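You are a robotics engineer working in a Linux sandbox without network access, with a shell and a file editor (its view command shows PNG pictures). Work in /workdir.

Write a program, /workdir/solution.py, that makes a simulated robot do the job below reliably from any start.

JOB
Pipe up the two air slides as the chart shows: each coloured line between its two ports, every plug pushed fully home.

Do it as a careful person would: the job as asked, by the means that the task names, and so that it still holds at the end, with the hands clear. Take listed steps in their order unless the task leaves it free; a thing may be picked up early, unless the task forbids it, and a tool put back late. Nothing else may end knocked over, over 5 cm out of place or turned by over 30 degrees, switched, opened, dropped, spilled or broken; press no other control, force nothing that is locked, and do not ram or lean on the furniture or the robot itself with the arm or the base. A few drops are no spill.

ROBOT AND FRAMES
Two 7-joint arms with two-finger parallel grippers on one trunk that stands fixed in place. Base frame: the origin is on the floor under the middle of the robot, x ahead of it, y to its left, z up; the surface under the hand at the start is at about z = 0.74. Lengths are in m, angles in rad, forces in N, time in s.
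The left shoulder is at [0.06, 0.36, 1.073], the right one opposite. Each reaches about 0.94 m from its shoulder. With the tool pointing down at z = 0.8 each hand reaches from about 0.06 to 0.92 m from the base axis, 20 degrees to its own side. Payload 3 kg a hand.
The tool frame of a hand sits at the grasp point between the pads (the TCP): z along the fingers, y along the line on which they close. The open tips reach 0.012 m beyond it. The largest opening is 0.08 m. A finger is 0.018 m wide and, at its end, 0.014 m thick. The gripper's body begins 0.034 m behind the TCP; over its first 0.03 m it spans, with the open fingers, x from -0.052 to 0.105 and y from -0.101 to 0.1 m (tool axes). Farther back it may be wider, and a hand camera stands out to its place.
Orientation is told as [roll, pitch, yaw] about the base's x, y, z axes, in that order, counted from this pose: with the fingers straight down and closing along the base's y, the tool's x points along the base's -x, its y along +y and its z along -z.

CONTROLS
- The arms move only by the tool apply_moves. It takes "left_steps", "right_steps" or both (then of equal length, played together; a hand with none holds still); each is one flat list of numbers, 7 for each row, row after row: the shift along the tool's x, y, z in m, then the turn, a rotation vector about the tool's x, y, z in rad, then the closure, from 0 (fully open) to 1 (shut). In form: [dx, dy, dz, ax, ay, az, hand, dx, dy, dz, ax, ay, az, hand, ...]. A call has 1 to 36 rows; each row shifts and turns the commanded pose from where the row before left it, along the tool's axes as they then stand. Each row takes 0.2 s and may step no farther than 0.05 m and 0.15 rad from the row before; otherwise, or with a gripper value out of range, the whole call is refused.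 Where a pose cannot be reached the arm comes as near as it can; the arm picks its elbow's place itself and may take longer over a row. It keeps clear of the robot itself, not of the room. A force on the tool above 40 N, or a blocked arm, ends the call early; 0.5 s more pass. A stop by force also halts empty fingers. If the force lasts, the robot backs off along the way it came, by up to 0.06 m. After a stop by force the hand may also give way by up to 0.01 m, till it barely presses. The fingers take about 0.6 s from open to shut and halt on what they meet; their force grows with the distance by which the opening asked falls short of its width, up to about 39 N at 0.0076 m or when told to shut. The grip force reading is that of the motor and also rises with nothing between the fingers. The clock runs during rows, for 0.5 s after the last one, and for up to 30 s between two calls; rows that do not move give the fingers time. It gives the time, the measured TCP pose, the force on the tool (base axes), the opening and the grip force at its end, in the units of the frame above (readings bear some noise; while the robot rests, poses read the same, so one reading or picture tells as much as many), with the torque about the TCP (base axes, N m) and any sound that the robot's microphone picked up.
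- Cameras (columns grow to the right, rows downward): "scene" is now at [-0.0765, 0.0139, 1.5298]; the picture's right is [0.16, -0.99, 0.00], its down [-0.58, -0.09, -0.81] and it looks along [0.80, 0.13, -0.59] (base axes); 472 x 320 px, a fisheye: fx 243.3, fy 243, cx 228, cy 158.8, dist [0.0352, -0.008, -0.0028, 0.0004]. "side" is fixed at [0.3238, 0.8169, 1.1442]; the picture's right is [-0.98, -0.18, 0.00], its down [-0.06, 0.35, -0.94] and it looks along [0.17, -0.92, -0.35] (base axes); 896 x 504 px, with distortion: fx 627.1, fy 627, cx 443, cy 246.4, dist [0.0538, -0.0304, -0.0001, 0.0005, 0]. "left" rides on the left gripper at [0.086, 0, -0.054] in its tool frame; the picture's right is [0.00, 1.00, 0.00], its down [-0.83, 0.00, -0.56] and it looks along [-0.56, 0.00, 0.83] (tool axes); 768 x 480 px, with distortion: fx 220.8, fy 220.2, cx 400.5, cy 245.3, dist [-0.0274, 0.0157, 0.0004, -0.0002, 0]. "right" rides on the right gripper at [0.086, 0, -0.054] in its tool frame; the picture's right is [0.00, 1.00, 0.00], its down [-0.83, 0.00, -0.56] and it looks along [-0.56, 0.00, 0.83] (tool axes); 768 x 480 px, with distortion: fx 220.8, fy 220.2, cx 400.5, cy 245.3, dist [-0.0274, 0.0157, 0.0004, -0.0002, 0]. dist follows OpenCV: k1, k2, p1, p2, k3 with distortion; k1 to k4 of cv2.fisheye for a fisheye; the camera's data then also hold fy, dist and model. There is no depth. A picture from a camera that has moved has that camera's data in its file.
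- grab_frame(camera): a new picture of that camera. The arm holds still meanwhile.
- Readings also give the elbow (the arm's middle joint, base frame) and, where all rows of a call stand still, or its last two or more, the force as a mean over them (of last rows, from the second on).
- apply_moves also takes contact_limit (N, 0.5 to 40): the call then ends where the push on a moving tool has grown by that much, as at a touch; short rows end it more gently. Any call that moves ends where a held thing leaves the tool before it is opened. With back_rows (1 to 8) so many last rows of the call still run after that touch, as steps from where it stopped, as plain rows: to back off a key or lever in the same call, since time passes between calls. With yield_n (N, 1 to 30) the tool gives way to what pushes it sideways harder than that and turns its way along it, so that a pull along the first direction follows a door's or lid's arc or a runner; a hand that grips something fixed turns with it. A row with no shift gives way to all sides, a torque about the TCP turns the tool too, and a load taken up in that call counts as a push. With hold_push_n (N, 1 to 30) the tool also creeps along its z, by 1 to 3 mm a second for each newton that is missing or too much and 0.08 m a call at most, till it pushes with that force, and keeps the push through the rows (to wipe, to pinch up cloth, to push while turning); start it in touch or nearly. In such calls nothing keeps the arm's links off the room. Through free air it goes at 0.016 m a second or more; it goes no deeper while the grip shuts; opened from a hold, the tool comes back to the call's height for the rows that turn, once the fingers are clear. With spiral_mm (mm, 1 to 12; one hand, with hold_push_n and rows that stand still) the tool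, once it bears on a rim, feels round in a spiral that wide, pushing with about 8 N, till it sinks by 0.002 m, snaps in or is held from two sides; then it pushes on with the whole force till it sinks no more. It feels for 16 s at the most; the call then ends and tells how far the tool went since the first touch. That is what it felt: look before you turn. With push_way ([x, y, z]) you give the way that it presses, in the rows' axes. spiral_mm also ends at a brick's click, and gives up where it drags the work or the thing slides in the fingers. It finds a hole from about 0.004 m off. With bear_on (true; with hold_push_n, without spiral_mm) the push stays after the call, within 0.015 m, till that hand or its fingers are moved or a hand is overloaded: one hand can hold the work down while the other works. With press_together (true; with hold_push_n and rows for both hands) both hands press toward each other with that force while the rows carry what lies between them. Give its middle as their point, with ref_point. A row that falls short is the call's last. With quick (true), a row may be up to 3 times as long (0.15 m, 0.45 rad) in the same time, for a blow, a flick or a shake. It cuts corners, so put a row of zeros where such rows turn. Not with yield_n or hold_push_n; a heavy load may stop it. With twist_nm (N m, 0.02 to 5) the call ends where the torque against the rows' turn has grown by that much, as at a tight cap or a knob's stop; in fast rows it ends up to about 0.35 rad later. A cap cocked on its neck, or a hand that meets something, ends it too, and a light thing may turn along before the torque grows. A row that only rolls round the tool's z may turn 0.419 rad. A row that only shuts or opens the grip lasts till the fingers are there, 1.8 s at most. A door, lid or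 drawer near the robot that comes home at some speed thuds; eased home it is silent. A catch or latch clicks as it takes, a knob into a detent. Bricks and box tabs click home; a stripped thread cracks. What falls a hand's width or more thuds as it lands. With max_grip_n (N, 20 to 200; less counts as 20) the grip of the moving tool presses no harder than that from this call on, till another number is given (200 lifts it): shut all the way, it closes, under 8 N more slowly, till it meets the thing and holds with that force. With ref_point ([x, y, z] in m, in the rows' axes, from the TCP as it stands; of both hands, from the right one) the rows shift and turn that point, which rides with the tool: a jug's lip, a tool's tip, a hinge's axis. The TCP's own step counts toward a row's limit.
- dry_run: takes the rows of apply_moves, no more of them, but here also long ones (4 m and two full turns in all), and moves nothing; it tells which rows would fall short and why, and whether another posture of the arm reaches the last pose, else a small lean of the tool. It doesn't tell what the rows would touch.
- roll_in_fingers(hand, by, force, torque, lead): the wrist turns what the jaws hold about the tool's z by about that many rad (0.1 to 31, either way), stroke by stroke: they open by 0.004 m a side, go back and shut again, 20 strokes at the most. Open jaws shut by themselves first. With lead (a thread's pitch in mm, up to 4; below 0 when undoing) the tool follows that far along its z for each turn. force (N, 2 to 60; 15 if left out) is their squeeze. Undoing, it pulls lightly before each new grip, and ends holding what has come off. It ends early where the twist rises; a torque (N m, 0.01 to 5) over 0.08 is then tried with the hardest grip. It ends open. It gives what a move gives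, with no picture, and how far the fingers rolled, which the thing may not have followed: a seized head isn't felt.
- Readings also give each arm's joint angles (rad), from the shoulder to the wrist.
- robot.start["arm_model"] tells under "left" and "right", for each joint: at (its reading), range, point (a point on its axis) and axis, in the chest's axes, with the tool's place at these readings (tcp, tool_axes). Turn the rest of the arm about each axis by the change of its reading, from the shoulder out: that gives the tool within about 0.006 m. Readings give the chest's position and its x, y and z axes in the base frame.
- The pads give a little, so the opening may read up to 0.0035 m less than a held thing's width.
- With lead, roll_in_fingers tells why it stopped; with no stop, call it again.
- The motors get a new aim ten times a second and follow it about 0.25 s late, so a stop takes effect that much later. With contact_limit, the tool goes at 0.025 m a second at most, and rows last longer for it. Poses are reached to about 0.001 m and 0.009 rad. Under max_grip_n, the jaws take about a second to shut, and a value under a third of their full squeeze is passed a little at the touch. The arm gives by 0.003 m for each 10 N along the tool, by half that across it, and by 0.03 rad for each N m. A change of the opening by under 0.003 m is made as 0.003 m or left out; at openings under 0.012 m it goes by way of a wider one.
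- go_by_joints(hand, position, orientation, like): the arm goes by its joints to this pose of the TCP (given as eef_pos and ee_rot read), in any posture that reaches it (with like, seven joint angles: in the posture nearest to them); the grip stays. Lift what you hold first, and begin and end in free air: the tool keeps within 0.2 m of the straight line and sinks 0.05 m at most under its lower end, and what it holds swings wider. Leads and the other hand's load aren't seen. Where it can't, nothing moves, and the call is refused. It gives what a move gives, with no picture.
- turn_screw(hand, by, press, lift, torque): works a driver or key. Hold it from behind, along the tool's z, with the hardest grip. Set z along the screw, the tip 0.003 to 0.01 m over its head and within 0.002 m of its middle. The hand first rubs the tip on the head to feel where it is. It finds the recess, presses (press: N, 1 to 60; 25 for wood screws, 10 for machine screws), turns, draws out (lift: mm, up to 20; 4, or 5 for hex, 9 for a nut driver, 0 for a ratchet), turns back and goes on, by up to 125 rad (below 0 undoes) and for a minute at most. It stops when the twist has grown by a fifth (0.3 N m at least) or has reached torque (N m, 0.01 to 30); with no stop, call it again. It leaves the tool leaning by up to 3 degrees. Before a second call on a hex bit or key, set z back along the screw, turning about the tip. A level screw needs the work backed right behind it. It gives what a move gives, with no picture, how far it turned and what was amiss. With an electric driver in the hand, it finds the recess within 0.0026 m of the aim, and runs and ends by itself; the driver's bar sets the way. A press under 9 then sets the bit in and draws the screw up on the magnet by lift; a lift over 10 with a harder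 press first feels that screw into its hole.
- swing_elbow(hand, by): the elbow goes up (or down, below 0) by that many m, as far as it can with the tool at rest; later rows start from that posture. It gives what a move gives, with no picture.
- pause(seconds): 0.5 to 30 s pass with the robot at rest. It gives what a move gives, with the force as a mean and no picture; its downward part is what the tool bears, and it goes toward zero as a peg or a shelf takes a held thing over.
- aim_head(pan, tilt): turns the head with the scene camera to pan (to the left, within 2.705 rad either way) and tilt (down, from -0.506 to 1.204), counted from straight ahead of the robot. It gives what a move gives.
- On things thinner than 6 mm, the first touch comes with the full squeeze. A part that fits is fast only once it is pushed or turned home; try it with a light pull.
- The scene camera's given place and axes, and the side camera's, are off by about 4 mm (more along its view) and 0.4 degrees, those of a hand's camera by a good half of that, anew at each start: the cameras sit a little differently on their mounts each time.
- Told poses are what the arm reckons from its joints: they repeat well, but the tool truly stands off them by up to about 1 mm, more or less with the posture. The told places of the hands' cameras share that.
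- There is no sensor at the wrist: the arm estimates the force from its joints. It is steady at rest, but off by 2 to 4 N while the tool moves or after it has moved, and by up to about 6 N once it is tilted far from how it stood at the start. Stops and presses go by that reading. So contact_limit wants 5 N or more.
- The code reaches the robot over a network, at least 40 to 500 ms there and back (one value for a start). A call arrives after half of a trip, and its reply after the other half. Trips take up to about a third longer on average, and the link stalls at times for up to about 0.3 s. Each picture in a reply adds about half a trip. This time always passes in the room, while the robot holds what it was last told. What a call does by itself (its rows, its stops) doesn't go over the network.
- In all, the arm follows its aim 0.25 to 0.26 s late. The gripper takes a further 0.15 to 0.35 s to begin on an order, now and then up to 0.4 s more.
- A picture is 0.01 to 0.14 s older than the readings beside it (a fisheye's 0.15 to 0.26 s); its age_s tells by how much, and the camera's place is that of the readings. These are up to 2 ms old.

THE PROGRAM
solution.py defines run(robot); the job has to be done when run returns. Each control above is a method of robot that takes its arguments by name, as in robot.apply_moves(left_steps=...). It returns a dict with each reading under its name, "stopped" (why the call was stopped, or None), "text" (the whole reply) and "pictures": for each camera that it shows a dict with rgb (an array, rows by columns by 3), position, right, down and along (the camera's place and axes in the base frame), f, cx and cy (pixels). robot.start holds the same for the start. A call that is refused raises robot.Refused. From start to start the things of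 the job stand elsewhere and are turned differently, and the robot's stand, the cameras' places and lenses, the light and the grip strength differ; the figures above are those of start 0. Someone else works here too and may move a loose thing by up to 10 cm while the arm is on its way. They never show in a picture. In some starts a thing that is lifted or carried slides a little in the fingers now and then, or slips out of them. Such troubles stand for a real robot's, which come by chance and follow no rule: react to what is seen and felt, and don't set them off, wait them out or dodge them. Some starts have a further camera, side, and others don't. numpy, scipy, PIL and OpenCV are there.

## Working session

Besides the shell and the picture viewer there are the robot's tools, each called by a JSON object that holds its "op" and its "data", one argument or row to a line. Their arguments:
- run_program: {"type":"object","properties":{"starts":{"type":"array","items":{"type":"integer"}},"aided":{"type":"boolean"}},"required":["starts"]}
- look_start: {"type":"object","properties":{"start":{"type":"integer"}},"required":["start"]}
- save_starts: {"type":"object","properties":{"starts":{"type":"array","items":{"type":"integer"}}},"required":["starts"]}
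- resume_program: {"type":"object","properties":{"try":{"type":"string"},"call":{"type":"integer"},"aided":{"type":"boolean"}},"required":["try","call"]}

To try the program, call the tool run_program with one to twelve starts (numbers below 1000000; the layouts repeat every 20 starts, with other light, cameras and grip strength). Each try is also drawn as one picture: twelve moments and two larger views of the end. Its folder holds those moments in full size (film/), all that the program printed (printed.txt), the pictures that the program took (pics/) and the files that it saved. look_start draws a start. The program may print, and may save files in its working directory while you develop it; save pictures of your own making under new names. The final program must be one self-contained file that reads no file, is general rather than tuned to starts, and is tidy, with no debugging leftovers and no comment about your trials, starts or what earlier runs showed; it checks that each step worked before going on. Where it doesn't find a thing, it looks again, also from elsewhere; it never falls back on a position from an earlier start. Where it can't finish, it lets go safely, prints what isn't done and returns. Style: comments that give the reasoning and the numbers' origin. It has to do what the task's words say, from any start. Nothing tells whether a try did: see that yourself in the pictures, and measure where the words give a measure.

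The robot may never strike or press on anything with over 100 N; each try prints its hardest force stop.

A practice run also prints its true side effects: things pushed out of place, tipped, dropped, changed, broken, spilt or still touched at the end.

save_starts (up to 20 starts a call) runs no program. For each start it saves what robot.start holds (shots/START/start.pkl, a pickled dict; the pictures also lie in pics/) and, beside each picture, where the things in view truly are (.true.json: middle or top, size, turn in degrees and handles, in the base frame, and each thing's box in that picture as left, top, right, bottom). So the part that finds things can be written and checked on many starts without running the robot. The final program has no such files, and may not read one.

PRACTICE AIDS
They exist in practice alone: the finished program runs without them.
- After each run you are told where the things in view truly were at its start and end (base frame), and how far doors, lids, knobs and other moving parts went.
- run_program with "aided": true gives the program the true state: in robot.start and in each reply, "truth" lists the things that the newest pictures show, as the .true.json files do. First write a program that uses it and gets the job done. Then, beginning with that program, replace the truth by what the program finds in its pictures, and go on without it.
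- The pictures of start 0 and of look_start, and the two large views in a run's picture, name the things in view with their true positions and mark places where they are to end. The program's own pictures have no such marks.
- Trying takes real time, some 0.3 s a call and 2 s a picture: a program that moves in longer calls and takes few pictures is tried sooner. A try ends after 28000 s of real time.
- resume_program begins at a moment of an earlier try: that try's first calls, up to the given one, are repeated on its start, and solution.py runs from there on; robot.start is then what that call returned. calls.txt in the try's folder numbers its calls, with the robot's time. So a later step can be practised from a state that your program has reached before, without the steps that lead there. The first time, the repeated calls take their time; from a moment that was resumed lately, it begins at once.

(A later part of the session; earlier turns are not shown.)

```bash
cd /workdir/dev; cat parts/3*.py parts/4*.py parts/5*.py
```

```text
# ======================================================================================
# Arms
# ======================================================================================
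class Arm:
    """One arm, moved in the rail frame as its own camera sees it."""

    def __init__(self, robot, name):
        self.robot, self.name, self.side = robot, name, SIDES[name]
        self.rail = np.array([0.0, 0.0, BENCH_Z, 0.0])    # origin and yaw in the base frame
        self.mount = np.zeros(6)                          # the camera's shift and twist
        self.bias = np.zeros(3)                           # told tool less told camera places
        self.reply = robot.start
        # Rows count from the commanded pose, which the readings do not tell, so it is kept.
        self.aim = self.told_pose()
        self.closure = float(np.clip(1 - self.opening / MAX_OPENING, 0, 1))
        self.heard_pop = False                            # a plug was pulled out of its port

    @property
    def opening(self):
        return self.reply[self.name + "_gripper_width"]

    @property
    def force(self):
        return np.array(self.reply[self.name + "_ft_force"]) @ turn("z", self.rail[3])

    def heard(self, sound):
        return any("heard" in line and sound in line for line in self.reply["text"].splitlines())

    def told_pose(self):
        return (np.array(self.reply[self.name + "_eef_pos"], float),
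                turn("xyz", self.reply[self.name + "_ee_rot"]) @ TOOL_DOWN)

    def pose(self):
        return self.to_rail(*self.told_pose())

    def to_rail(self, position, axes):
        back = turn("z", -self.rail[3])
        return back @ (position - self.rail[:3]), back @ axes

    def to_base(self, position, axes):
        forth = turn("z", self.rail[3])
        return self.rail[:3] + forth @ np.asarray(position, float), forth @ axes

    def _rows(self, poses, step):
        """Rows for straight legs through the poses, and the commanded pose after each."""
        position, axes = self.aim
        rows, aims = [], []
        for pose in poses:
            goal, goal_axes = self.to_base(*pose)
            shift, swing = goal - position, Rotation.from_matrix(axes.T @ goal_axes).as_rotvec()
            count = max(1, int(np.ceil(max(np.linalg.norm(shift) / step, np.linalg.norm(swing) / 0.14))))
            for _ in range(count):
                rows.append([*(axes.T @ shift / count), *(swing / count), self.closure])
                position = position + shift / count
                axes = axes @ Rotation.from_rotvec(swing / count).as_matrix()
                aims.append((position, axes))
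        return rows, aims

    def _steps(self, rows):
        return {self.name + "_steps": [float(number) for row in rows for number in row]}

    def move(self, *poses, step=0.045, opening=None, **options):
        """Go through (position, axes) poses; False if something stopped the tool."""
        if opening is not None:
            self.closure = 1 - opening / MAX_OPENING
        rows, aims = self._rows(poses, step)
        for first in range(0, len(rows), 36):
            self.reply = self.robot.apply_moves(**self._steps(rows[first:first + 36]), **options)
            self.heard_pop |= self.heard("pop")
            if self.reply["stopped"] or "out of reach" in self.reply["text"]:
                self.aim = self.told_pose()
                return False
            self.aim = aims[first:first + 36][-1]
        return True

    def stretch(self, position, axes):
        """How far the wrist is from the shoulder in a pose."""
        position, axes = self.to_base(position, axes)
        return np.linalg.norm(position - WRIST_BACK * axes[:, 2] - SHOULDER * (1, self.side, 1))

    def reaches(self, *poses):
        rows, _ = self._rows(poses, 0.1)
        return "every row is in reach" in self.robot.dry_run(**self._steps(rows))["text"]

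    def stay(self, count, **options):
        """Rows that stand still, to work the fingers or to push."""
        return self.move(*[self.to_rail(*self.aim)] * count, **options)

    def shift(self, offset, **options):
        position, axes = self.to_rail(*self.aim)
        return self.move((position + offset, axes), **options)

    def settle(self, pose, **options):
        """Go to a pose and come to rest, since a picture is older than the pose told with it."""
        if not self.move(pose, pose, **options):
            return False
        # Each stop under load leaves the kept aim a little off; it is eased back to the readings.
        (position, axes), (told, told_axes) = self.aim, self.told_pose()
        self.aim = (position + told) / 2, Rotation.from_matrix([axes, told_axes]).mean().as_matrix()
        return True

    def give_way(self):
        """Go with the pull of a tube that is caught on the hand, but not into the blocks."""
        position, axes = self.pose()
        x, y = position[:2] + 0.05 * self.force[:2] / max(np.linalg.norm(self.force[:2]), 6.0)
        note('give way', position, self.force)
        self.move(((min(x, max(position[0], -0.06)), y, position[2]), axes), step=0.01, contact_limit=10)

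    def rise(self, height, opening=None):
        """Draw the fingers back until they are at least so high."""
        for _ in range(4):
            position, axes = self.pose()
            if self.shift(max(height - position[2], 0) * axes[:, 2] / axes[2, 2], step=0.02, opening=opening,
                          contact_limit=8):
                return
            self.give_way()

    def let_go(self):
        """Open only a little among the lines; over them wider, lest a plug stay jammed askew."""
        self.stay(2, opening=min(self.opening + 0.012, MAX_OPENING) if self.closure == 1 else None)
        self.rise(min(self.pose()[0][2] + 0.025, 0.125))
        self.rise(0.125, opening=0.05)

    def shake_off(self):
        """Drop a loop that may hang round a finger, which it does only while it is taut."""
        for sideways in (0.06, -0.12):
            if not self.shift((0, self.side * sideways, 0), opening=MAX_OPENING, contact_limit=8):
                self.give_way()

    def look(self):
        return View(self, self.robot.grab_frame(camera=self.name)["pictures"][self.name])

    def look_from(self, position, axes):
        for options in ({}, *[{"contact_limit": 12}] * 4):
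            self.settle((position, axes), opening=MAX_OPENING, **options)
            if not self.reply["stopped"]:
                return self.look()
            self.give_way()
            self.shake_off()
        raise Stuck(f"the {self.name} hand is caught")

    def look_down(self, x, y):
        """A picture from 0.22 m over (x, y); the finger tips then pass over all the blocks.

        Where the arm is too short, the camera stays back and looks ahead instead.
        """
        for back in np.arange(0.0, 0.15, 0.01):
            axes = tool_axes(-0.4 * ramp(back, 0.08, 0.0))
            position = (x - back, y, 0.218) - axes @ CAMERA_POSITION
            if self.stretch(position, axes) < WRIST_REACH:
                break
        return self.look_from(position, axes)

    @property
    def flipped(self):
        """Whether the wrist has rolled over, as it may where it passes through straight."""
        return abs(self.reply[self.name + "_joint angles"][4]) > np.pi / 2

    @property
    def twisted(self):
        """Whether the posture is a dead end: the elbow drifts sideways from move to move."""
        return self.flipped or abs(self.reply[self.name + "_joint angles"][2]) > 0.8

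    def untwist(self):
        position, _ = self.told_pose()
        swing = float(-np.arctan2(*(position - SHOULDER * (1, self.side, 1))[1::-1]))
        note('untwist', self.name, position, self.reply[self.name + "_joint angles"])
        with contextlib.suppress(self.robot.Refused):
            self.reply = self.robot.go_by_joints(hand=self.name, position=position.tolist(),
                                                 orientation=[0.0, 0.0, 0.0],
                                                 like=[swing, 0.2, 0.0, 2.2, 0.0, 0.8, swing])
            self.aim = self.told_pose()
        note('untwisted', self.reply[self.name + "_joint angles"])

    def park(self):
        """Up and out to its own side, clear of the other arm, and with the elbow upright."""
        (x, y, _), axes = self.pose()
        # A flipped wrist only gets up there by leaning back further.
        self.move(((min(x, -0.13), y, 0.23), axes @ turn("y", -0.25 * self.flipped)))
        rest = np.array([0.53, self.rail[1] + 0.56 * self.side, BENCH_Z + 0.23])
        for attempt in range(3):
            if attempt or self.flipped:
                self.untwist()
            if self.move(self.to_rail(rest, tool_axes())) and not self.twisted:
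                return
        if np.linalg.norm(self.told_pose()[0] - rest) > 0.05:
            raise Stuck(f"the {self.name} arm cannot get out of the way")
# ======================================================================================
# The ports
# ======================================================================================
def find_rail(views):
    """Origin and yaw of the row of blue collars in the views' frame, or None."""
    spots = []
    for view in views:
        blue = cv2.morphologyEx((view.maps["blue"] > 0.4).astype(np.uint8), cv2.MORPH_CLOSE,
                                np.ones((3, 3), np.uint8))
        _, _, boxes, middles = cv2.connectedComponentsWithStats(blue)
        compact = (boxes[:, 4] >= 8) & (boxes[:, 2] < 50) & (boxes[:, 3] < 30)
        if compact.any():
            spots.extend(view.at_height(middles[compact], PORT_HEIGHT)[:, :2])
    if len(spots) < 7:
        return None
    spots = np.array(spots)
    tree = cKDTree(spots)
    best_score, best = 0.0, None
    for spot, port_y, yaw in itertools.product(spots, PORTS[:, 1], np.arange(-0.6, 0.6, 0.015)):
        along = np.array([-np.sin(yaw), np.cos(yaw)])
        origin = spot - port_y * along
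        misses = tree.query(origin + PORTS[:, 1:2] * along)[0]
        score = ramp(misses, 0.02, 0.005).sum()
        if score > best_score:
            best_score, best = score, (origin, yaw)
    # The row slid by one valve port still explains four or five collars, but no more.
    return best if best_score > 6.0 else None


def find_collar(view, port, reach):
    """The pixel of a free port's mouth, looked for within reach of where it should be."""
    cell = 0.0004
    half = int((COLLAR_OUTER + 0.002) / cell)
    radius = np.hypot(*np.mgrid[-half:half + 1, -half:half + 1]) * cell
    ring = ramp(radius, COLLAR_INNER - cell, COLLAR_INNER + cell) * ramp(
        radius, COLLAR_OUTER + cell, COLLAR_OUTER - cell)
    span = half + int(reach / cell)
    up, left = np.mgrid[-span:span + 1, -span:span + 1] * cell
    pixels = view.project(PORTS[port] + np.stack([0 * up, left, up], -1))
    patch = sample(np.maximum(view.balanced[..., 2] - view.balanced[..., 0], 0), pixels)
    match = cv2.matchTemplate(patch, ring.astype(np.float32), cv2.TM_CCOEFF_NORMED)
    row, column = np.unravel_index(np.argmax(match), match.shape)
    window = np.s_[row:row + 2 * half + 1, column:column + 2 * half + 1]
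    if match[row, column] < 0.55 or sample(view.unhidden, pixels[window]).min() < 0.5:
        return None
    # The ring's outline includes its side wall; only the bore's rim lies in the mouth's plane.
    middle = np.array([left[row + half, column + half], up[row + half, column + half]])
    level = np.median(patch[window][ring > 0.9])
    bore = ramp(patch, 0.85 * level, 0.15 * level - 1e-6)
    for _ in range(5):
        weight = bore * ramp(np.hypot(left - middle[0], up - middle[1]), 0.0068, 0.006) + 1e-9
        middle = np.array([(weight * left).sum(), (weight * up).sum()]) / weight.sum()
    if weight.sum() * cell ** 2 < 0.3 * np.pi * COLLAR_INNER ** 2:
        return None
    return view.project(PORTS[port] + (0.0, *middle))


def find_pads(views):
    """The open pads' middles as (point in the tool frame, pixel), from like views."""
    # The pads stay put in the pictures while dark things behind them do not.
    value = np.sort([view.balanced.max(axis=2) for view in views], axis=0)[-2]
    view, pads = views[0], []
    for side in (-1, 1):
        point = np.array([0.0, side * (view.opening / 2 + PAD_MIDDLE[0]), PAD_MIDDLE[1]])
        column, row = view.project(view.tool[0] + view.tool[1] @ point).astype(int)
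        window = value[row - 45:row + 45, column - 45:column + 45]
        dark, light = np.median(window[38:52, 38:52]), np.quantile(window, 0.65)
        blob = cv2.morphologyEx((window < dark + 0.35 * (light - dark)).astype(np.uint8),
                                cv2.MORPH_OPEN, cv2.getStructuringElement(cv2.MORPH_ELLIPSE, (11, 11)))
        _, labels, boxes, middles = cv2.connectedComponentsWithStats(blob)
        label = labels[45, 45]
        width, height = boxes[label, 2:4] / view.lens[0, 0]
        if abs(width - 0.197) < 0.03 and abs(height - 0.248) < 0.03:     # a pad's size as angles
            pads.append((point, middles[label] + (column - 45, row - 45)))
    return pads


def adjust(arm, views, reach, pads=()):
    """Fit the rail's pose and the camera's mount; gives the number of collars that agree.

    The pads tie the camera to the tool, the collars tie it to the rail.
    """
    arm.bias = np.median([view.bias for view in views], axis=0)
    seen = []
    for view in views:
        view.place()
        near = [port for port in range(len(PORTS))
                if abs(PORTS[port, 1] - view.position[1]) < 1.3 * abs(view.position[0])]
        found = [(port, find_collar(view, port, reach)) for port in near]
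        found = [(PORTS[port], pixel) for port, pixel in found if pixel is not None]
        if found:
            seen.append((view, *map(np.array, zip(*found))))
    if not seen:
        return 0
    first_guess = np.r_[arm.rail[:2], BENCH_Z, arm.rail[3], np.zeros(6)]
    # The mount's spread is the one stated for the hand cameras.
    spread = np.array([0.05, 0.05, 0.005, 0.1, 0.002, 0.002, 0.004, 0.004, 0.004, 0.004])

    def misfit(guess):
        arm.rail, arm.mount = guess[:4].copy(), guess[4:].copy()
        for view in views:
            view.place()
        errors = [(view.project(points) - pixels).ravel() / 0.5 for view, points, pixels in seen]
        position, axes = views[0].tool
        errors += [(views[0].project(position + axes @ point) - pixel) / 0.3 for point, pixel in pads]
        return np.concatenate([*errors, (guess - first_guess) / spread])

    fit = least_squares(misfit, np.r_[arm.rail, arm.mount], x_scale=0.001, loss="soft_l1", f_scale=2.0)
    errors = misfit(fit.x)[:-len(spread) - 2 * len(pads)].reshape(-1, 2)
    return int((np.linalg.norm(errors, axis=1) < 4).sum())


# ======================================================================================
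# The chart
# ======================================================================================
def read_chart(view):
    """The colour that the chart gives to each port from left to right, or None.

    The chart draws the ports as an evenly spaced row of dots in the order in which they
    stand, and each line as a U that hangs from two dots.
    """
    # Redraw the picture as a pinhole camera would see it, upright and aimed behind the rail.
    ahead = np.array([0.24, 0.0, 0.12]) - view.position
    ahead /= np.linalg.norm(ahead)
    right = np.cross(ahead, (0, 0, 1.0))
    right /= np.linalg.norm(right)
    rows, columns = np.mgrid[-200:200, -400:400] / 440.0
    rays = ahead + columns[..., None] * right + rows[..., None] * np.cross(ahead, right)
    over_blocks = view.position[2] - view.position[0] * rays[..., 2] / rays[..., 0] > 0.09
    pixels = view.project(view.position + rays)
    maps = {colour: sample(view.maps[colour], pixels) * over_blocks for colour in COLOURS}

    dots, legs = [], []
    for colour in HUES:
        _, labels, boxes, _ = cv2.connectedComponentsWithStats((maps[colour] > 0.4).astype(np.uint8))
        for label in 1 + np.argsort(-boxes[1:, 4])[:5]:
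            left, top, width, height, area = boxes[label]
            shape = labels[top:top + height, left:left + width] == label
            if area < 150 or shape[:height // 2, width // 2].any():
                continue                          # not a U that is open at the top
            for start, stop in ((0, width // 2), (width // 2, width)):
                points = np.argwhere(shape[:, start:stop])[:, ::-1] + (left + start, top)
                depth = points[:, 1] - points[:, 1].min()
                if depth.max() >= 36:
                    dots.append(points[depth < 16].mean(axis=0))
                    legs.append(points[(depth > 26) & (depth < 36)].mean(axis=0) - dots[-1])
            break
    if len(dots) != 2 * len(HUES):
        return None
    order = np.argsort([dot[0] for dot in dots])
    dots, legs = np.array(dots)[order], np.array(legs)[order]

    # Black is also the colour of the print, so its two places are found as the gaps that
    # make the row even (up to perspective) and that have a dark leg hanging from them.
    readings = []
    for taken in itertools.combinations(range(len(PORTS)), len(dots)):
        slots = np.array(taken, float)
        a, b, c = np.linalg.lstsq(np.c_[slots, np.ones_like(slots), -slots * dots[:, 0]],
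                                  dots[:, 0], rcond=None)[0]
        every = np.arange(len(PORTS))
        across = (a * every + b) / (c * every + 1)
        if np.abs(across[list(taken)] - dots[:, 0]).max() > 0.12 * np.median(np.diff(across)):
            continue
        row = np.c_[across, np.polyval(np.polyfit(*dots.T, 1), across)]
        slope, level = np.polyfit(dots[:, 0], legs, 1)
        down = across[:, None] * slope + level
        probes = row[:, None] + np.linspace(0, 1, 6)[:, None] * down[:, None]
        votes = np.array([sample(cv2.dilate(maps[colour], np.ones((3, 5))), probes).min(axis=1)
                          for colour in COLOURS])
        colours = [COLOURS[index] for index in votes.argmax(axis=0)]
        if votes.max(axis=0).min() > 0.4 and all(colours.count(colour) == 2 for colour in COLOURS):
            readings.append(colours)
    return readings[0] if len(readings) == 1 else None
```

```bash
cd /workdir/dev; cat parts/6*.py
```

```text
# ======================================================================================
# Plugs and tubes
# ======================================================================================
class Prism:
    """A prism or cut pyramid along x, whose outline can be scored against a picture."""

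    def __init__(self, sides, ends, radii, rear_only=False):
        angles = np.arange(sides) * 2 * np.pi / sides
        self.corners = np.array([(x, radius * np.cos(angle), radius * np.sin(angle))
                                 for x, radius in zip(ends, radii) for angle in angles])
        k = np.arange(sides)
        after, before = (k + 1) % sides, (k - 1) % sides
        walls = np.cross(self.corners[after] - self.corners[k], self.corners[k + sides] - self.corners[k])
        self.normals = np.vstack([walls, (-1, 0, 0), (1, 0, 0)])
        self.offsets = np.sum(self.normals * self.corners[[*k, 0, sides]], axis=1)
        if rear_only:
            self.offsets[:sides] = np.inf
        self.edges = np.r_[np.c_[k, k + sides], np.c_[k, after], np.c_[k + sides, after + sides]]
        self.edge_faces = np.r_[np.c_[k, before], np.c_[k, 0 * k + sides], np.c_[k, 0 * k + sides + 1]]

    def score(self, view, likeness, positions, axes, reach, sharp):
        """For each pose, by how much the likeness drops across the outline (at best 1).

        With sharp, plain contrast counts too: unlike the likeness, it peaks right on an edge.
        """
        eyes = np.einsum("nij,ni->nj", axes, view.position - positions)
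        facing = (eyes @ self.normals.T > self.offsets)[:, self.edge_faces]
        outline = facing[..., 0] != facing[..., 1]
        poses, edges = np.nonzero(facing.any(axis=2) if sharp else outline)
        corners = view.project(positions[:, None] + self.corners @ axes.transpose(0, 2, 1))
        start, end = corners[poses, self.edges[edges, 0]], corners[poses, self.edges[edges, 1]]
        length = np.linalg.norm(end - start, axis=1) + 1e-9
        out = (end - start)[:, ::-1] * (1, -1) / length[:, None]
        out *= reach * np.sign(np.sum(out * (start - corners.mean(axis=1)[poses]), axis=1))[:, None]
        spots = start + np.array([0.2, 0.5, 0.8])[:, None, None] * (end - start)
        probes = np.array([spots - out, spots + out])
        inner, outer = sample(likeness, probes)
        drop = (inner - outer) * outline[poses, edges]
        if sharp:
            contrast = [np.linalg.norm(np.subtract(*sample(tones, probes)), axis=-1) for tones in view.tones]
            drop = 0.3 * drop + np.tanh(np.min(contrast, axis=0) / 0.25)
        return (np.bincount(poses, drop.mean(axis=0) * length, len(positions))
                / (np.bincount(poses, outline[poses, edges] * length, len(positions)) + 1e-9))


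BODY = Prism(6, (-BODY_HALF, BODY_HALF), (BODY_RADIUS, BODY_RADIUS))
BODY_REAR = Prism(6, (-BODY_HALF, BODY_HALF), (BODY_RADIUS, BODY_RADIUS), rear_only=True)
FERRULE = Prism(10, (FERRULE_END, -BODY_HALF), FERRULE_RADII)


class Plug:
    def __init__(self, colour, position, axes, quality=0.0):
        self.colour, self.position, self.axes, self.quality = colour, position, axes, quality
        self.yaw = float(np.arctan2(axes[1, 0], axes[0, 0]))
        self.heading = np.array([np.cos(self.yaw), np.sin(self.yaw), 0.0])
        self.tube = self.along(FERRULE_END)[None, :2]     # seen from above, from the ferrule on
        # A plug in plain view scores about 1.1, one that is only expected 0.  Brass may pass
        # for a coloured plug up to 0.8, and a shadow for a black one up to 0.68.
        self.doubt = max(0.0, (0.68 if colour == "black" else 0.8) - quality) if quality else 0.0

    def along(self, distance):
        return self.position + np.multiply.outer(distance, self.axes[:, 0])

    def beside(self, places):
        """(x, y) places as distances ahead of the plug's middle and to its left."""
        return (places - self.position[:2]) @ turn("z", self.yaw)[:2, :2]


def apart(plug, other):
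    return np.linalg.norm(plug.position - other.position)


def plug_score(views, colour, positions, axes, reach, sharp=False):
    """How well each pose explains the views; reach is the probes' distance from an edge."""
    total = 0.0
    for view in views:
        depth = (positions[0] - view.position) @ view.axes[:, 2]
        pixels = max(1.0, reach * view.lens[0, 0] / depth)
        total += BODY.score(view, view.maps[colour], positions, axes, pixels, sharp)
        total += 0.5 * FERRULE.score(view, view.maps["yellow"], positions, axes, pixels, sharp)
    return total / len(views)


def fit_plug(views, guess, spread, rough=True):
    """Refine a plug's pose by a shrinking random search.

    spread is how far the guess may be off: along, then about the plug's x, y and z.
    """
    random = np.random.default_rng(0)

    def poses(changes):
        changes = changes * spread
        return (guess.position + changes[:, :3] @ guess.axes.T,
                guess.axes @ Rotation.from_euler("xyz", changes[:, 3:]).as_matrix())

    middle, scatter = np.zeros(6), np.eye(6)
    for reach in (0.003, 0.0025, 0.002, 0.0015, 0.0011, 0.001) * rough + (0.0005,) * 7:
        changes = random.multivariate_normal(middle, scatter, 300 if reach > 0.002 else 120)
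        scores = plug_score(views, guess.colour, *poses(changes), reach, reach <= 0.001)
        best = changes[np.argsort(0.003 * np.sum(changes ** 2, axis=1) - scores)[:18]]
        scatter = 0.25 * scatter + 0.75 * (best - middle).T @ (best - middle) / len(best)
        middle = best.mean(axis=0)
    positions, axes = poses(middle[None])
    return Plug(guess.colour, positions[0], axes[0], plug_score(views, guess.colour, positions, axes, 0.002)[0])


def fit_held(views, guess):
    """Refine the pose of a plug in the fingers, as it is in the last of the views.

    The plug stays put in the pictures while the background does not, so only what they have
    in common counts.  It is seen almost from behind: the body's rear face gives a few likely
    places, and for each the ferrule's offset from that face gives the pitch.
    """
    view = copy.copy(views[-1])
    view.tones = [other.tones[0] for other in views]
    view.maps = {colour: np.min([other.maps[colour] for other in views], axis=0) for colour in COLOURS}

    def merit(positions, axes):
        return (plug_score([view], guess.colour, positions, axes, 0.0005, True)
                - 2.5 * np.linalg.norm(positions - guess.position, axis=1)
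                - 0.1 * np.linalg.norm(axes[:, :, 0] - guess.axes[:, 0], axis=1))

    ray = (guess.position - view.position) / np.linalg.norm(guess.position - view.position)
    far, high, roll = np.mgrid[-0.012:0.0121:0.003, -0.008:0.0081:0.0005, -20:31:10].reshape(3, -1)
    positions = guess.position + np.outer(far, ray) + np.outer(high, np.cross(ray, guess.axes[:, 1]))
    axes = guess.axes @ turn("x", np.radians(roll)[:, None])
    scores = BODY_REAR.score(view, view.maps[guess.colour], positions, axes, 1.8, True)
    starts = [guess]
    for _ in range(6):
        best = np.argmax(scores)
        starts.append(Plug(guess.colour, positions[best], axes[best]))
        scores[(np.abs(far - far[best]) < 0.004) & (np.abs(high - high[best]) < 0.0012)] = -np.inf
    pitches = Rotation.from_rotvec(np.outer(np.linspace(-0.5, 0.5, 101), guess.axes[:, 1])).as_matrix()
    fits = []
    for plug in starts:
        axes = pitches @ plug.axes
        positions = plug.along(-BODY_HALF) + BODY_HALF * axes[:, :, 0]
        best = np.argmax(merit(positions, axes))
        fits.append(fit_plug([view], Plug(guess.colour, positions[best], axes[best]),
                             (0.0015, 0.0004, 0.0004, 0.05, 0.02, 0.015), rough=False))
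    return max(fits, key=lambda plug: merit(plug.position[None], plug.axes[None])[0])


class Scene:
    """What a few overlapping views show of the lines in front of the rail."""

    CELL = 0.002

    def __init__(self, views):
        self.views = views
        eyes = np.array([view.position for view in views])
        self.corner = np.array([eyes[:, 0].min() - 0.16, eyes[:, 1].min() - 0.2])
        self.trusted = eyes[:, 1].min() - 0.1, eyes[:, 1].max() + 0.1
        self.grid = np.stack(np.meshgrid(np.arange(self.corner[0], -0.003, self.CELL),
                                         np.arange(self.corner[1], eyes[:, 1].max() + 0.2, self.CELL),
                                         indexing="ij"), -1)
        # A point in space belongs to a line if every view that shows it has that colour there.
        levels = np.arange(-0.006, 0.06, 0.004)
        slices = [self._slice(level) for level in levels]
        self.shown = np.sum(slices[3][0], axis=0) >= 2
        self.solid, self.height = {}, {}
        for colour in COLOURS:
            stack = np.array([np.where(shown, maps[colour], 1).min(axis=0) * (shown.sum(axis=0) >= 2)
                              for shown, maps in slices])
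            weights = ndimage.uniform_filter(ramp(stack, 0.4, 1.0), (1, 3, 3))
            self.solid[colour] = stack.max(axis=0)
            self.height[colour] = np.tensordot(levels, weights, 1) / (weights.sum(axis=0) + 1e-3)

    def _slice(self, level):
        """Per view, which cells at that height it shows, and their likeness to each colour."""
        points = np.dstack([self.grid, np.full(self.grid.shape[:2], level)])
        shown, maps = [], {colour: [] for colour in COLOURS}
        for view in self.views:
            pixels = view.project(points)
            offset = points - view.position
            shown.append((sample(view.unhidden, pixels) > 0.9) & (np.abs(offset[..., 1]) < 0.3))
            for colour in COLOURS:
                maps[colour].append(sample(view.maps[colour], pixels) * shown[-1])
            # Black cannot be told from the blocks' dark feet, only from the bench.
            maps["black"][-1] *= view.position[0] - offset[..., 0] * view.position[2] / offset[..., 2] < 0
        return np.array(shown), {colour: np.array(stack) for colour, stack in maps.items()}

    def covers(self, place):
        """Whether the views look down steeply enough on a place to tell things apart."""
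        return self.trusted[0] < place[1] < self.trusted[1] and place[0] > self.corner[0] + 0.03

    def best_views(self, place):
        """The two or three views that show a place best."""
        def badness(view):
            around = place + 0.015 * np.array([(1, 1, 0), (1, -1, 0), (-1, 1, 0), (-1, -1, 0)])
            return np.linalg.norm((view.position - place)[:2]) + 1 - sample(view.unhidden, view.project(around)).mean()
        views = sorted(self.views, key=badness)
        return views[:2] + [view for view in views[2:3] if badness(view) < 0.15]

    def at(self, image, places):
        """Values of a top view at (x, y) places."""
        return sample(image.astype(np.float32), ((places - self.corner) / self.CELL)[..., ::-1])

    def loose_plugs(self, colour, count, seated):
        """Up to count plugs of that colour, other than those seated at the given places."""
        disc = cv2.getStructuringElement(cv2.MORPH_ELLIPSE, (9, 9)).astype(np.float32)
        levels = (AXIS_HEIGHT, 0.02, 0.033, PORT_HEIGHT)      # a plug may hang on other lines
        fills = []
        for level in levels:
            shown, maps = self._slice(level)
            mean = maps[colour].sum(axis=0) / np.maximum(shown.sum(axis=0), 2)
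            fills.append(cv2.filter2D(mean, -1, disc / disc.sum()))
        fills = np.array(fills)
        fill = fills.max(axis=0)
        # A tube fills a third of a disc as wide as a plug.
        peaks = np.argwhere((fill == ndimage.maximum_filter(fill, 9)) & (fill > 0.42))
        plugs, tried = [], []
        for row, column in sorted(peaks, key=lambda peak: -fill[tuple(peak)]):
            level = levels[np.argmax(fills[:, row, column] > fill[row, column] - 0.05)]
            spot = np.array([*self.grid[row, column], level])
            if (len(tried) >= count + 3 or not self.covers(spot)
                    or any(np.linalg.norm(spot - other) < 0.017 for other in tried + seated)):
                continue
            tried.append(spot)
            plug = self._fit_at(colour, spot)
            others = seated + [other.position for other in plugs]
            lying = plug.position[2] < AXIS_HEIGHT + 0.004
            if lying:                                     # the bench tells its height more exactly
                plug.position[2] = AXIS_HEIGHT
            if (plug.quality > 0.5 and (lying or not plug.doubt)
                    and all(np.linalg.norm(plug.position - other) > 0.015 for other in others)):
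                plugs.append(plug)
            if sum(plug.quality > 0.9 for plug in plugs) >= count:
                break
        plugs = sorted(plugs, key=lambda plug: -plug.quality)[:count]
        for plug in plugs:
            plug.tube = self.follow_tube(plug)
        return plugs

    def _fit_at(self, colour, spot):
        views = self.best_views(spot)
        yaws, shifts = np.meshgrid(np.arange(0, 2 * np.pi, np.pi / 12), (-0.008, -0.004, 0, 0.004, 0.008))
        axes = Rotation.from_euler("z", yaws.reshape(-1, 1)).as_matrix()
        positions = spot + shifts.reshape(-1, 1) * axes[:, :, 0]
        scores = plug_score(views, colour, positions, axes, 0.003)
        # The tube leaves at the back; the stem in front is bare metal.
        for distance, weight in ((FERRULE_END - 0.005, 0.15), (STEM_END + 0.003, -0.15)):
            scores += weight * self.at(self.solid[colour], (positions + distance * axes[:, :, 0])[:, :2])
        best = np.argmax(scores)
        lying = spot[2] == AXIS_HEIGHT
        spread = (0.003, 0.002, 0.002, 0.15, 0.1, 0.15) if lying else (0.004, 0.003, 0.008, 0.3, 0.4, 0.2)
        return fit_plug(views, Plug(colour, positions[best], axes[best]), spread)

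    def follow_tube(self, plug):
        """The tube's course seen from above, for a good half of its length (a beam search)."""
        ridge = cv2.GaussianBlur(self.solid[plug.colour].astype(np.float32), (0, 0), 0.8)
        bends = np.linspace(-0.45, 0.45, 11)
        paths = plug.along(FERRULE_END)[None, None, :2]
        headings, costs = np.array([plug.yaw + np.pi]), np.zeros(1)
        for _ in range(int(0.23 / TUBE_STEP)):
            turned = headings[:, None] + bends
            places = paths[:, -1:] + TUBE_STEP * np.stack([np.cos(turned), np.sin(turned)], -1)
            totals = costs[:, None] + 1.5 * bends ** 2 - self.at(ridge, places)
            keep = np.unravel_index(np.argsort(totals, axis=None)[:200], totals.shape)
            paths = np.concatenate([paths[keep[0]], places[keep][:, None]], axis=1)
            headings, costs = turned[keep], totals[keep]
        backed = np.flatnonzero(self.at(ridge, paths[0]) > 0.3)
        return paths[0][:min(backed.max(initial=0), int(TUBE_LENGTH / 2 / TUBE_STEP)) + 1]

    def others(self, plug):
        """Points on all the lines, without one plug and its half of the tube."""
        along, across = np.moveaxis(plug.beside(self.grid), -1, 0)
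        own = (np.abs(across) < BODY_RADIUS + 0.005) & (np.abs(along) < STEM_END + 0.003)
        own |= cKDTree(plug.tube).query(self.grid, distance_upper_bound=0.01)[0] < 0.009
        points = []
        for colour in COLOURS:
            cells = (self.solid[colour] > 0.55) & (self.grid[..., 0] < -0.01)
            if colour == plug.colour:
                cells &= ~own
            # Specks are ferrules, stems and shadows; a piece of tube is longer.
            labels, _ = ndimage.label(ndimage.binary_dilation(cells), np.ones((3, 3)))
            for label, box in enumerate(ndimage.find_objects(labels), 1):
                if max(labels[box].shape) * self.CELL < 0.022:
                    cells[box] &= labels[box] != label
            points.append(np.c_[self.grid[cells], self.height[colour][cells]])
        return np.vstack(points)
```

```bash
cd /workdir/dev; cat parts/7*.py
```

```text
# ======================================================================================
# How to take a plug
# ======================================================================================
# The open fingers stand off position by the two gaps.  To get past other lines they come in
# at aside to its left, land at ahead of it, and slide there along the plug.  A grip is clean
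# if no other line comes between them.
Grip = namedtuple("Grip", "risk position axes gaps clean aside ahead", defaults=(True, 0.0, 0.0))
GRIP_BEHIND = 0.002      # of the body's middle, so that the fingers stop short of the collar
# The underside of the gripper's body and of the hand camera, in the tool frame.
HAND = np.array([*itertools.product(np.linspace(-0.052, 0.052, 14), np.linspace(-0.101, 0.101, 21), [-0.034]),
                 *itertools.product(np.linspace(0.06, 0.1, 5), np.linspace(-0.025, 0.025, 5), [-0.044])])
FINGER = np.array([(x, out * (FINGER_THICKNESS + 0.25 * max(-z, 0)), z)
                   for x in (-FINGER_HALF_WIDTH, FINGER_HALF_WIDTH) for out in (0, 1)
                   for z in np.linspace(-0.034, FINGER_REACH, 7)])


def hand_has_room(position, axes, gaps, home):
    """Whether the gripper clears the blocks and the plugs that are home."""
    points = np.vstack([HAND, FINGER + (0, gaps[0], 0), (FINGER + (0, gaps[1], 0)) * (1, -1, 1)])
    x, y, z = (position + points @ axes.T).T
    # The collars, the blocks' faces and the solenoids rise in three steps; 2 mm are spared.
    top = np.select([x > 0.015, x > 0.0075, x > -0.002], [0.13, 0.083, 0.058], -1.0)
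    top[np.abs(y) > PORTS[0, 1] + 0.05] = -1.0
    for port in home:
        over = (x > HOME[port, 0] + FERRULE_END) & (np.abs(y - HOME[port, 1]) < BODY_RADIUS + 0.002)
        radius = np.where(x > HOME[port, 0] - BODY_HALF, AXIS_HEIGHT, FERRULE_RADII[1])
        top = np.where(over, np.maximum(top, PORT_HEIGHT + radius), top)
    return bool((z > top).all())


def over_bench(axes):
    """Height of the TCP when the fingers touch the bench."""
    return np.abs(axes[2]) @ (FINGER_HALF_WIDTH, 0, FINGER_REACH)


def grip_point(plug):
    """Where the TCP takes a plug: as low as it can with 2 mm to spare under the fingers."""
    position = plug.along(-GRIP_BEHIND)
    position[2] = max(over_bench(tool_axes(LEAN)) + 0.002, position[2] + 0.006)
    return position


def plan_grip(position, axes, half_width, others, aside=0.0):
    """The gaps with which the fingers least land on other lines or take them in."""
    x, y, z = ((others - position) @ axes).T
    # Slack tubes that hang higher than a plug are met where the fingers come down, and are
    # then only brushed aside.
    y = y - aside * ((others[:, 2] > position[2] + 0.011) & (others[:, 0] < -0.045))
    weight = ramp(np.abs(x), 0.015, 0.009) * ramp(z, 0.018, 0.013) / 20   # a crossing has 20 points
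    thickness = FINGER_THICKNESS + 0.25 * np.maximum(-z, 0)
    spare = np.arange(0.002, 0.02, 0.001)
    risk, strays, gaps = 0.0, 0.0, []
    for out in (y, -y):
        beyond = out - half_width - spare[:, None]
        under = ramp(beyond, -0.003, 0) * ramp(beyond - thickness, 0.003, 0)
        between = (out > 0) * ramp(beyond, 0, -0.003)
        risks = (0.8 * under + 2 * between) @ weight + ramp(spare, 0.004, 0.001) + 5 * np.abs(spare - 0.008)
        best = np.argmin(risks)
        risk, strays = risk + risks[best], strays + between[best] @ weight
        gaps.append(half_width + spare[best])
    return Grip(risk, position, axes, gaps, strays < 0.2, aside)


def body_grips(plug, others):
    """Ways to take a plug by its body; the closing fingers turn it by up to 0.4 rad."""
    for off, aside in itertools.product(np.arange(-0.4, 0.41, 0.1), (0.0, -0.03, 0.03, -0.05, 0.05)):
        half_width = BODY_RADIUS * np.cos(off) + (BODY_HALF + GRIP_BEHIND) * abs(np.sin(off))
        grip = plan_grip(grip_point(plug), tool_axes(LEAN, plug.yaw + off), half_width, others, aside)
        yield grip._replace(risk=grip.risk + 1.5 * off ** 2 + 6 * abs(aside))


def sliding_grips(plug, others):
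    """Ways to land astride the tube or the stem and to shove other tubes off on the way to the body."""
    along, across = plug.beside(others[:, :2]).T
    # A tube across the plug may take it along, and one on the bench may wedge under a finger.
    weight = np.where(np.abs(across) < BODY_RADIUS, 0.3 + 0.7 * (others[:, 2] < 0.022),
                      (np.abs(across) < 0.03) * (0.05 + 0.35 * (others[:, 2] < 0.011))) / 20
    for ahead in (-0.05, -0.04, -0.03, -0.02, 0.02, 0.03, 0.04):
        position = grip_point(plug)
        grip = plan_grip(position + ahead * plug.heading, tool_axes(LEAN, plug.yaw), BODY_RADIUS, others)
        swept = np.abs(along - ahead / 2 + np.sign(ahead) * FINGER_HALF_WIDTH) < abs(ahead) / 2
        yield grip._replace(risk=grip.risk + weight @ swept + 0.1 + 4 * abs(ahead), position=position, ahead=ahead)


def tube_grips(plug, heights, others):
    """Ways to pinch a plug's tube: best near the plug, square to it and with the hand upright."""
    for index in range(2, min(len(plug.tube) - 1, 20)):
        dx, dy = plug.tube[index - 1] - plug.tube[index + 1]
        for lean, off, aside in itertools.product((0.0, LEAN), (0.0, -0.4, 0.4, -0.8, 0.8), (0.0, -0.03, 0.03)):
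            axes = tool_axes(lean, (np.arctan2(dy, dx) + off + np.pi / 2) % np.pi - np.pi / 2)
            position = np.array([*plug.tube[index], max(heights[index] - 0.002, over_bench(axes) + 0.001)])
            grip = plan_grip(position, axes, 0.003 + 0.011 * abs(np.tan(off)), others, aside)
            yield grip._replace(risk=grip.risk + 0.5 * (lean + abs(off)) + 6 * abs(aside) + 6 * index * TUBE_STEP)


# ======================================================================================
# Which plug next
# ======================================================================================
def drape(plug, mate, mate_is_home):
    """How a line comes to lie when one plug is held: both plugs, each with half the tube.

    The tube is springy, so it is taken as a Bezier curve of the right length.  A loose mate
    keeps its place, as far as the tube lets it, and turns with the curve.
    """
    start, end = plug.along(FERRULE_END)[:2], mate.along(FERRULE_END if mate_is_home else 0.0)[:2]
    length = TUBE_LENGTH - (0.0 if mate_is_home else FERRULE_END)
    if not mate_is_home:
        end = start + (end - start) * min(1, 0.85 * length / (np.linalg.norm(end - start) + 1e-9))
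    t = np.linspace(0, 1, 40)[:, None]
    for bow in np.arange(0.04, 0.3, 0.01):
        first = start - bow * plug.axes[:2, 0]
        second = end - bow * mate.axes[:2, 0] if mate_is_home else 0.75 * first + 0.25 * end
        course = (1 - t) ** 3 * start + 3 * t * (1 - t) * ((1 - t) * first + t * second) + t ** 3 * end
        if np.linalg.norm(np.diff(course, axis=0), axis=1).sum() > length:
            break
    plug = Plug(plug.colour, plug.position, plug.axes)
    mate = Plug(mate.colour, mate.position if mate_is_home else np.r_[end, AXIS_HEIGHT],
                turn("z", np.arctan2(*(end - second)[::-1])))
    plug.tube, mate.tube = course[:20], course[:19:-1]
    return plug, mate


def passes(plug, y, mate):
    """Whether a plug on its way to y passes over its mate, which winds a loop into the tube."""
    return (plug.position[1] - mate.position[1]) * (y - mate.position[1]) < 0


def hindrance(plug, other):
    """How much another plug and its half of a tube are in the way of taking a plug."""
    def nearness(places, scale):
        gaps = np.maximum(np.abs(plug.beside(places)) - 0.015, 0)
        return np.exp(-np.sum(gaps ** 2, axis=1).min() / scale ** 2)

    # A tube that lies on the bench is seen exactly, and the fingers can step round it.
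    lying = other.quality > 0 and other.position[2] < PORT_HEIGHT / 2
    body = other.along(np.linspace(STEM_END, FERRULE_END, 6))[:, :2]
    if lying:
        return 0.6 * max(nearness(other.tube, 0.012), nearness(body, 0.02))
    return nearness(other.tube, 0.02) + nearness(body, 0.025)


def awkwardness(plug):
    """What it costs that a plug is turned far from the ports' way, or is too near the blocks."""
    yaw = np.sign(plug.yaw) * max(0, abs(plug.yaw) - 0.3)
    cramped = not hand_has_room(grip_point(plug), tool_axes(LEAN, yaw), (0.015, 0.015), ())
    return 0.45 * min(plug.yaw ** 2, 3) + 0.8 * cramped


# Where the hand goes and how far it turns, and how the line's two plugs then lie.
Spot = namedtuple("Spot", "cost place swing plug mate")


class Plan:
    """What it costs to take each loose plug once certain ports have been served.

    ends gives each port its plug, loose or home.
    """

    def __init__(self, ends, home):
        self.ends, self.home = ends, frozenset(ends).intersection(home)
        self.waiting = frozenset(ends) - self.home
        self.mates = {a: b for a, b in itertools.permutations(ends, 2) if ends[a].colour == ends[b].colour}
        self._foreseen, self._share, self._rest = map(lru_cache(None), (self._foreseen, self._share, self._rest))

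    def _foreseen(self, port, moved, mate_moved):
        mate = self.mates[port]
        plug, other = (Plug(self.ends[end].colour, HOME[end], np.eye(3)) if seated else self.ends[end]
                       for end, seated in ((port, moved), (mate, mate_moved)))
        if moved:
            return drape(plug, other, mate_moved or mate in self.home)[0]
        return drape(other, plug, port in self.home)[1] if mate_moved else plug

    def _share(self, port, turned, other, moved, mate_moved):
        plug = self._foreseen(port, False, turned)
        return awkwardness(plug) if other == port else hindrance(plug, self._foreseen(other, moved, mate_moved))

    def to_take(self, port, done=()):
        return sum(self._share(port, self.mates[port] in done, other, other in done, self.mates[other] in done)
                   for other in self.ends)

    def to_serve(self, port, done):
        y, mate, seated = PORTS[port, 1], self.mates[port], self.home.union(done)
        # The hand may catch a finished line that spans the port, and pull it out if it is taut.
        span = max((PORTS[end, 1] - PORTS[self.mates[end], 1] for end in seated
                    if self.mates[end] in seated and PORTS[end, 1] > y > PORTS[self.mates[end], 1]), default=0)
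        cost = self.to_take(port, done) + 0.25 * (span > 0) + 0.75 * (span > 0.75 * TUBE_LENGTH)
        if mate not in seated:      # a mate that is pulled taut lies sideways, and cannot be laid better
            cost += passes(self.ends[port], y, self.ends[mate])
            cost += ramp(np.linalg.norm(self.ends[mate].position - HOME[port]) / TUBE_LENGTH, 0.75, 0.85)
        return cost

    def _from(self, port, done):
        # A plug that would get covered badly can mostly be moved aside in time, so that counts less.
        turned = self.mates[port] in done
        cover = self.to_take(port, done) - self._share(port, turned, port, False, turned) - self.to_take(port)
        return self.to_serve(port, done) - 0.7 * max(0.0, cover - 0.3) + self._rest(done | {port})

    def _rest(self, done):
        return min((self._from(port, done) for port in self.waiting - done), default=0.0)

    def order(self, put_off):
        """The cheapest order of the ports; put_off gives each a cost for going first."""
        order = [min(self.waiting, key=lambda port: self._from(port, frozenset()) + put_off(port))]
        while len(order) < len(self.waiting):
            done = frozenset(order)
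            order.append(min(self.waiting - done, key=lambda port: self._from(port, done)))
        note('plan', ' '.join('%d:%.1f' % (port, self.to_serve(port, order[:i])) for i, port in enumerate(order)))
        return order

    def total(self, order):
        order = [port for port in order if port in self.waiting]
        return sum(self.to_serve(port, order[:index]) for index, port in enumerate(order))

    def to_move_aside(self, order):
        """The ports whose plugs the first step would cover or cramp, and that can lie better."""
        for index, port in enumerate(order[1:], 1):
            if (self.to_take(port, order[:index]) > 0.55 and self.to_take(port, order[:1]) > self.to_take(port) + 0.15
                    and self.free_spot(order, port, self.ends[port].position[:2], 0.16).cost
                    < self.total(order) - self.to_take(port) - 0.1):
                yield port

    def free_spot(self, order, port, hold, farthest):
        """Where to take the point at which a line is held, for its plug to lie free in its turn."""
        plug, mate = self.ends[port], self.mates[port]
        lead = plug.position[:2] - hold
        length = np.linalg.norm(lead)
        heading = np.arctan2(lead[1], lead[0]) if length > 0.02 else plug.yaw
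        spots = []
        for back in itertools.product(np.linspace(-farthest, farthest, 9), np.linspace(-farthest, farthest, 17)):
            place, way, yaw = hold - back, np.linalg.norm(back), 0.0
            if length > 0.055:      # on so much tube the plug no longer turns with the hand but trails
                trail = np.arctan2(back[1], back[0])
                yaw = trail + 2 * np.arctan(np.tan((heading - trail) / 2) * np.exp(-way / length))
            laid = Plug(plug.colour, np.r_[place, AXIS_HEIGHT] + length * turn("z", yaw)[:, 0], turn("z", yaw))
            span = np.linalg.norm(place - self.ends[mate].position[:2]) + length
            sides = self.ends[mate].beside(np.array([plug.position[:2], laid.position[:2]]))[:, 1]
            loops = passes(plug, laid.position[1], self.ends[mate]) or sides.prod() < 0
            # At 0.13 m from the ports the hand has room to turn; a tube cannot push its plug.
            cost = (0.6 * way + 40 * (laid.position[0] + 0.13) ** 2 + 4 * (length > 0.055 and lead @ back < 0)
                    + 5 * ramp(span / TUBE_LENGTH, 0.92, 1.08) + loops
                    + ramp(abs(laid.position[1] - PORTS[port, 1]), 0.3, 0.5))     # the port's arm must reach it
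            spots.append(Spot(cost, place, (yaw - heading + np.pi) % (2 * np.pi) - np.pi, laid, None))
        best = Spot(np.inf, *[None] * 4)
        for spot in sorted(spots, key=lambda spot: spot.cost)[:70]:
            # Let go, the plug swings halfway to where its tube wants it.
            wanted = drape(self.ends[mate], spot.plug, False)[1].yaw
            laid = Plug(plug.colour, spot.plug.position, turn("z", (spot.plug.yaw + wanted) / 2))
            laid, other = drape(laid, self.ends[mate], mate in self.home)
            then = Plan({**self.ends, port: laid, mate: other}, self.home)
            cost = spot.cost + then.total(order) + 0.3 * then.to_take(port)
            if cost < best.cost:
                best = spot._replace(cost=cost, plug=laid, mate=other)
        note('spot', port, hold, round(length, 3), best.place, round(best.swing, 2), round(best.cost, 2), 'was', round(self.total(order), 2))
        return best
```

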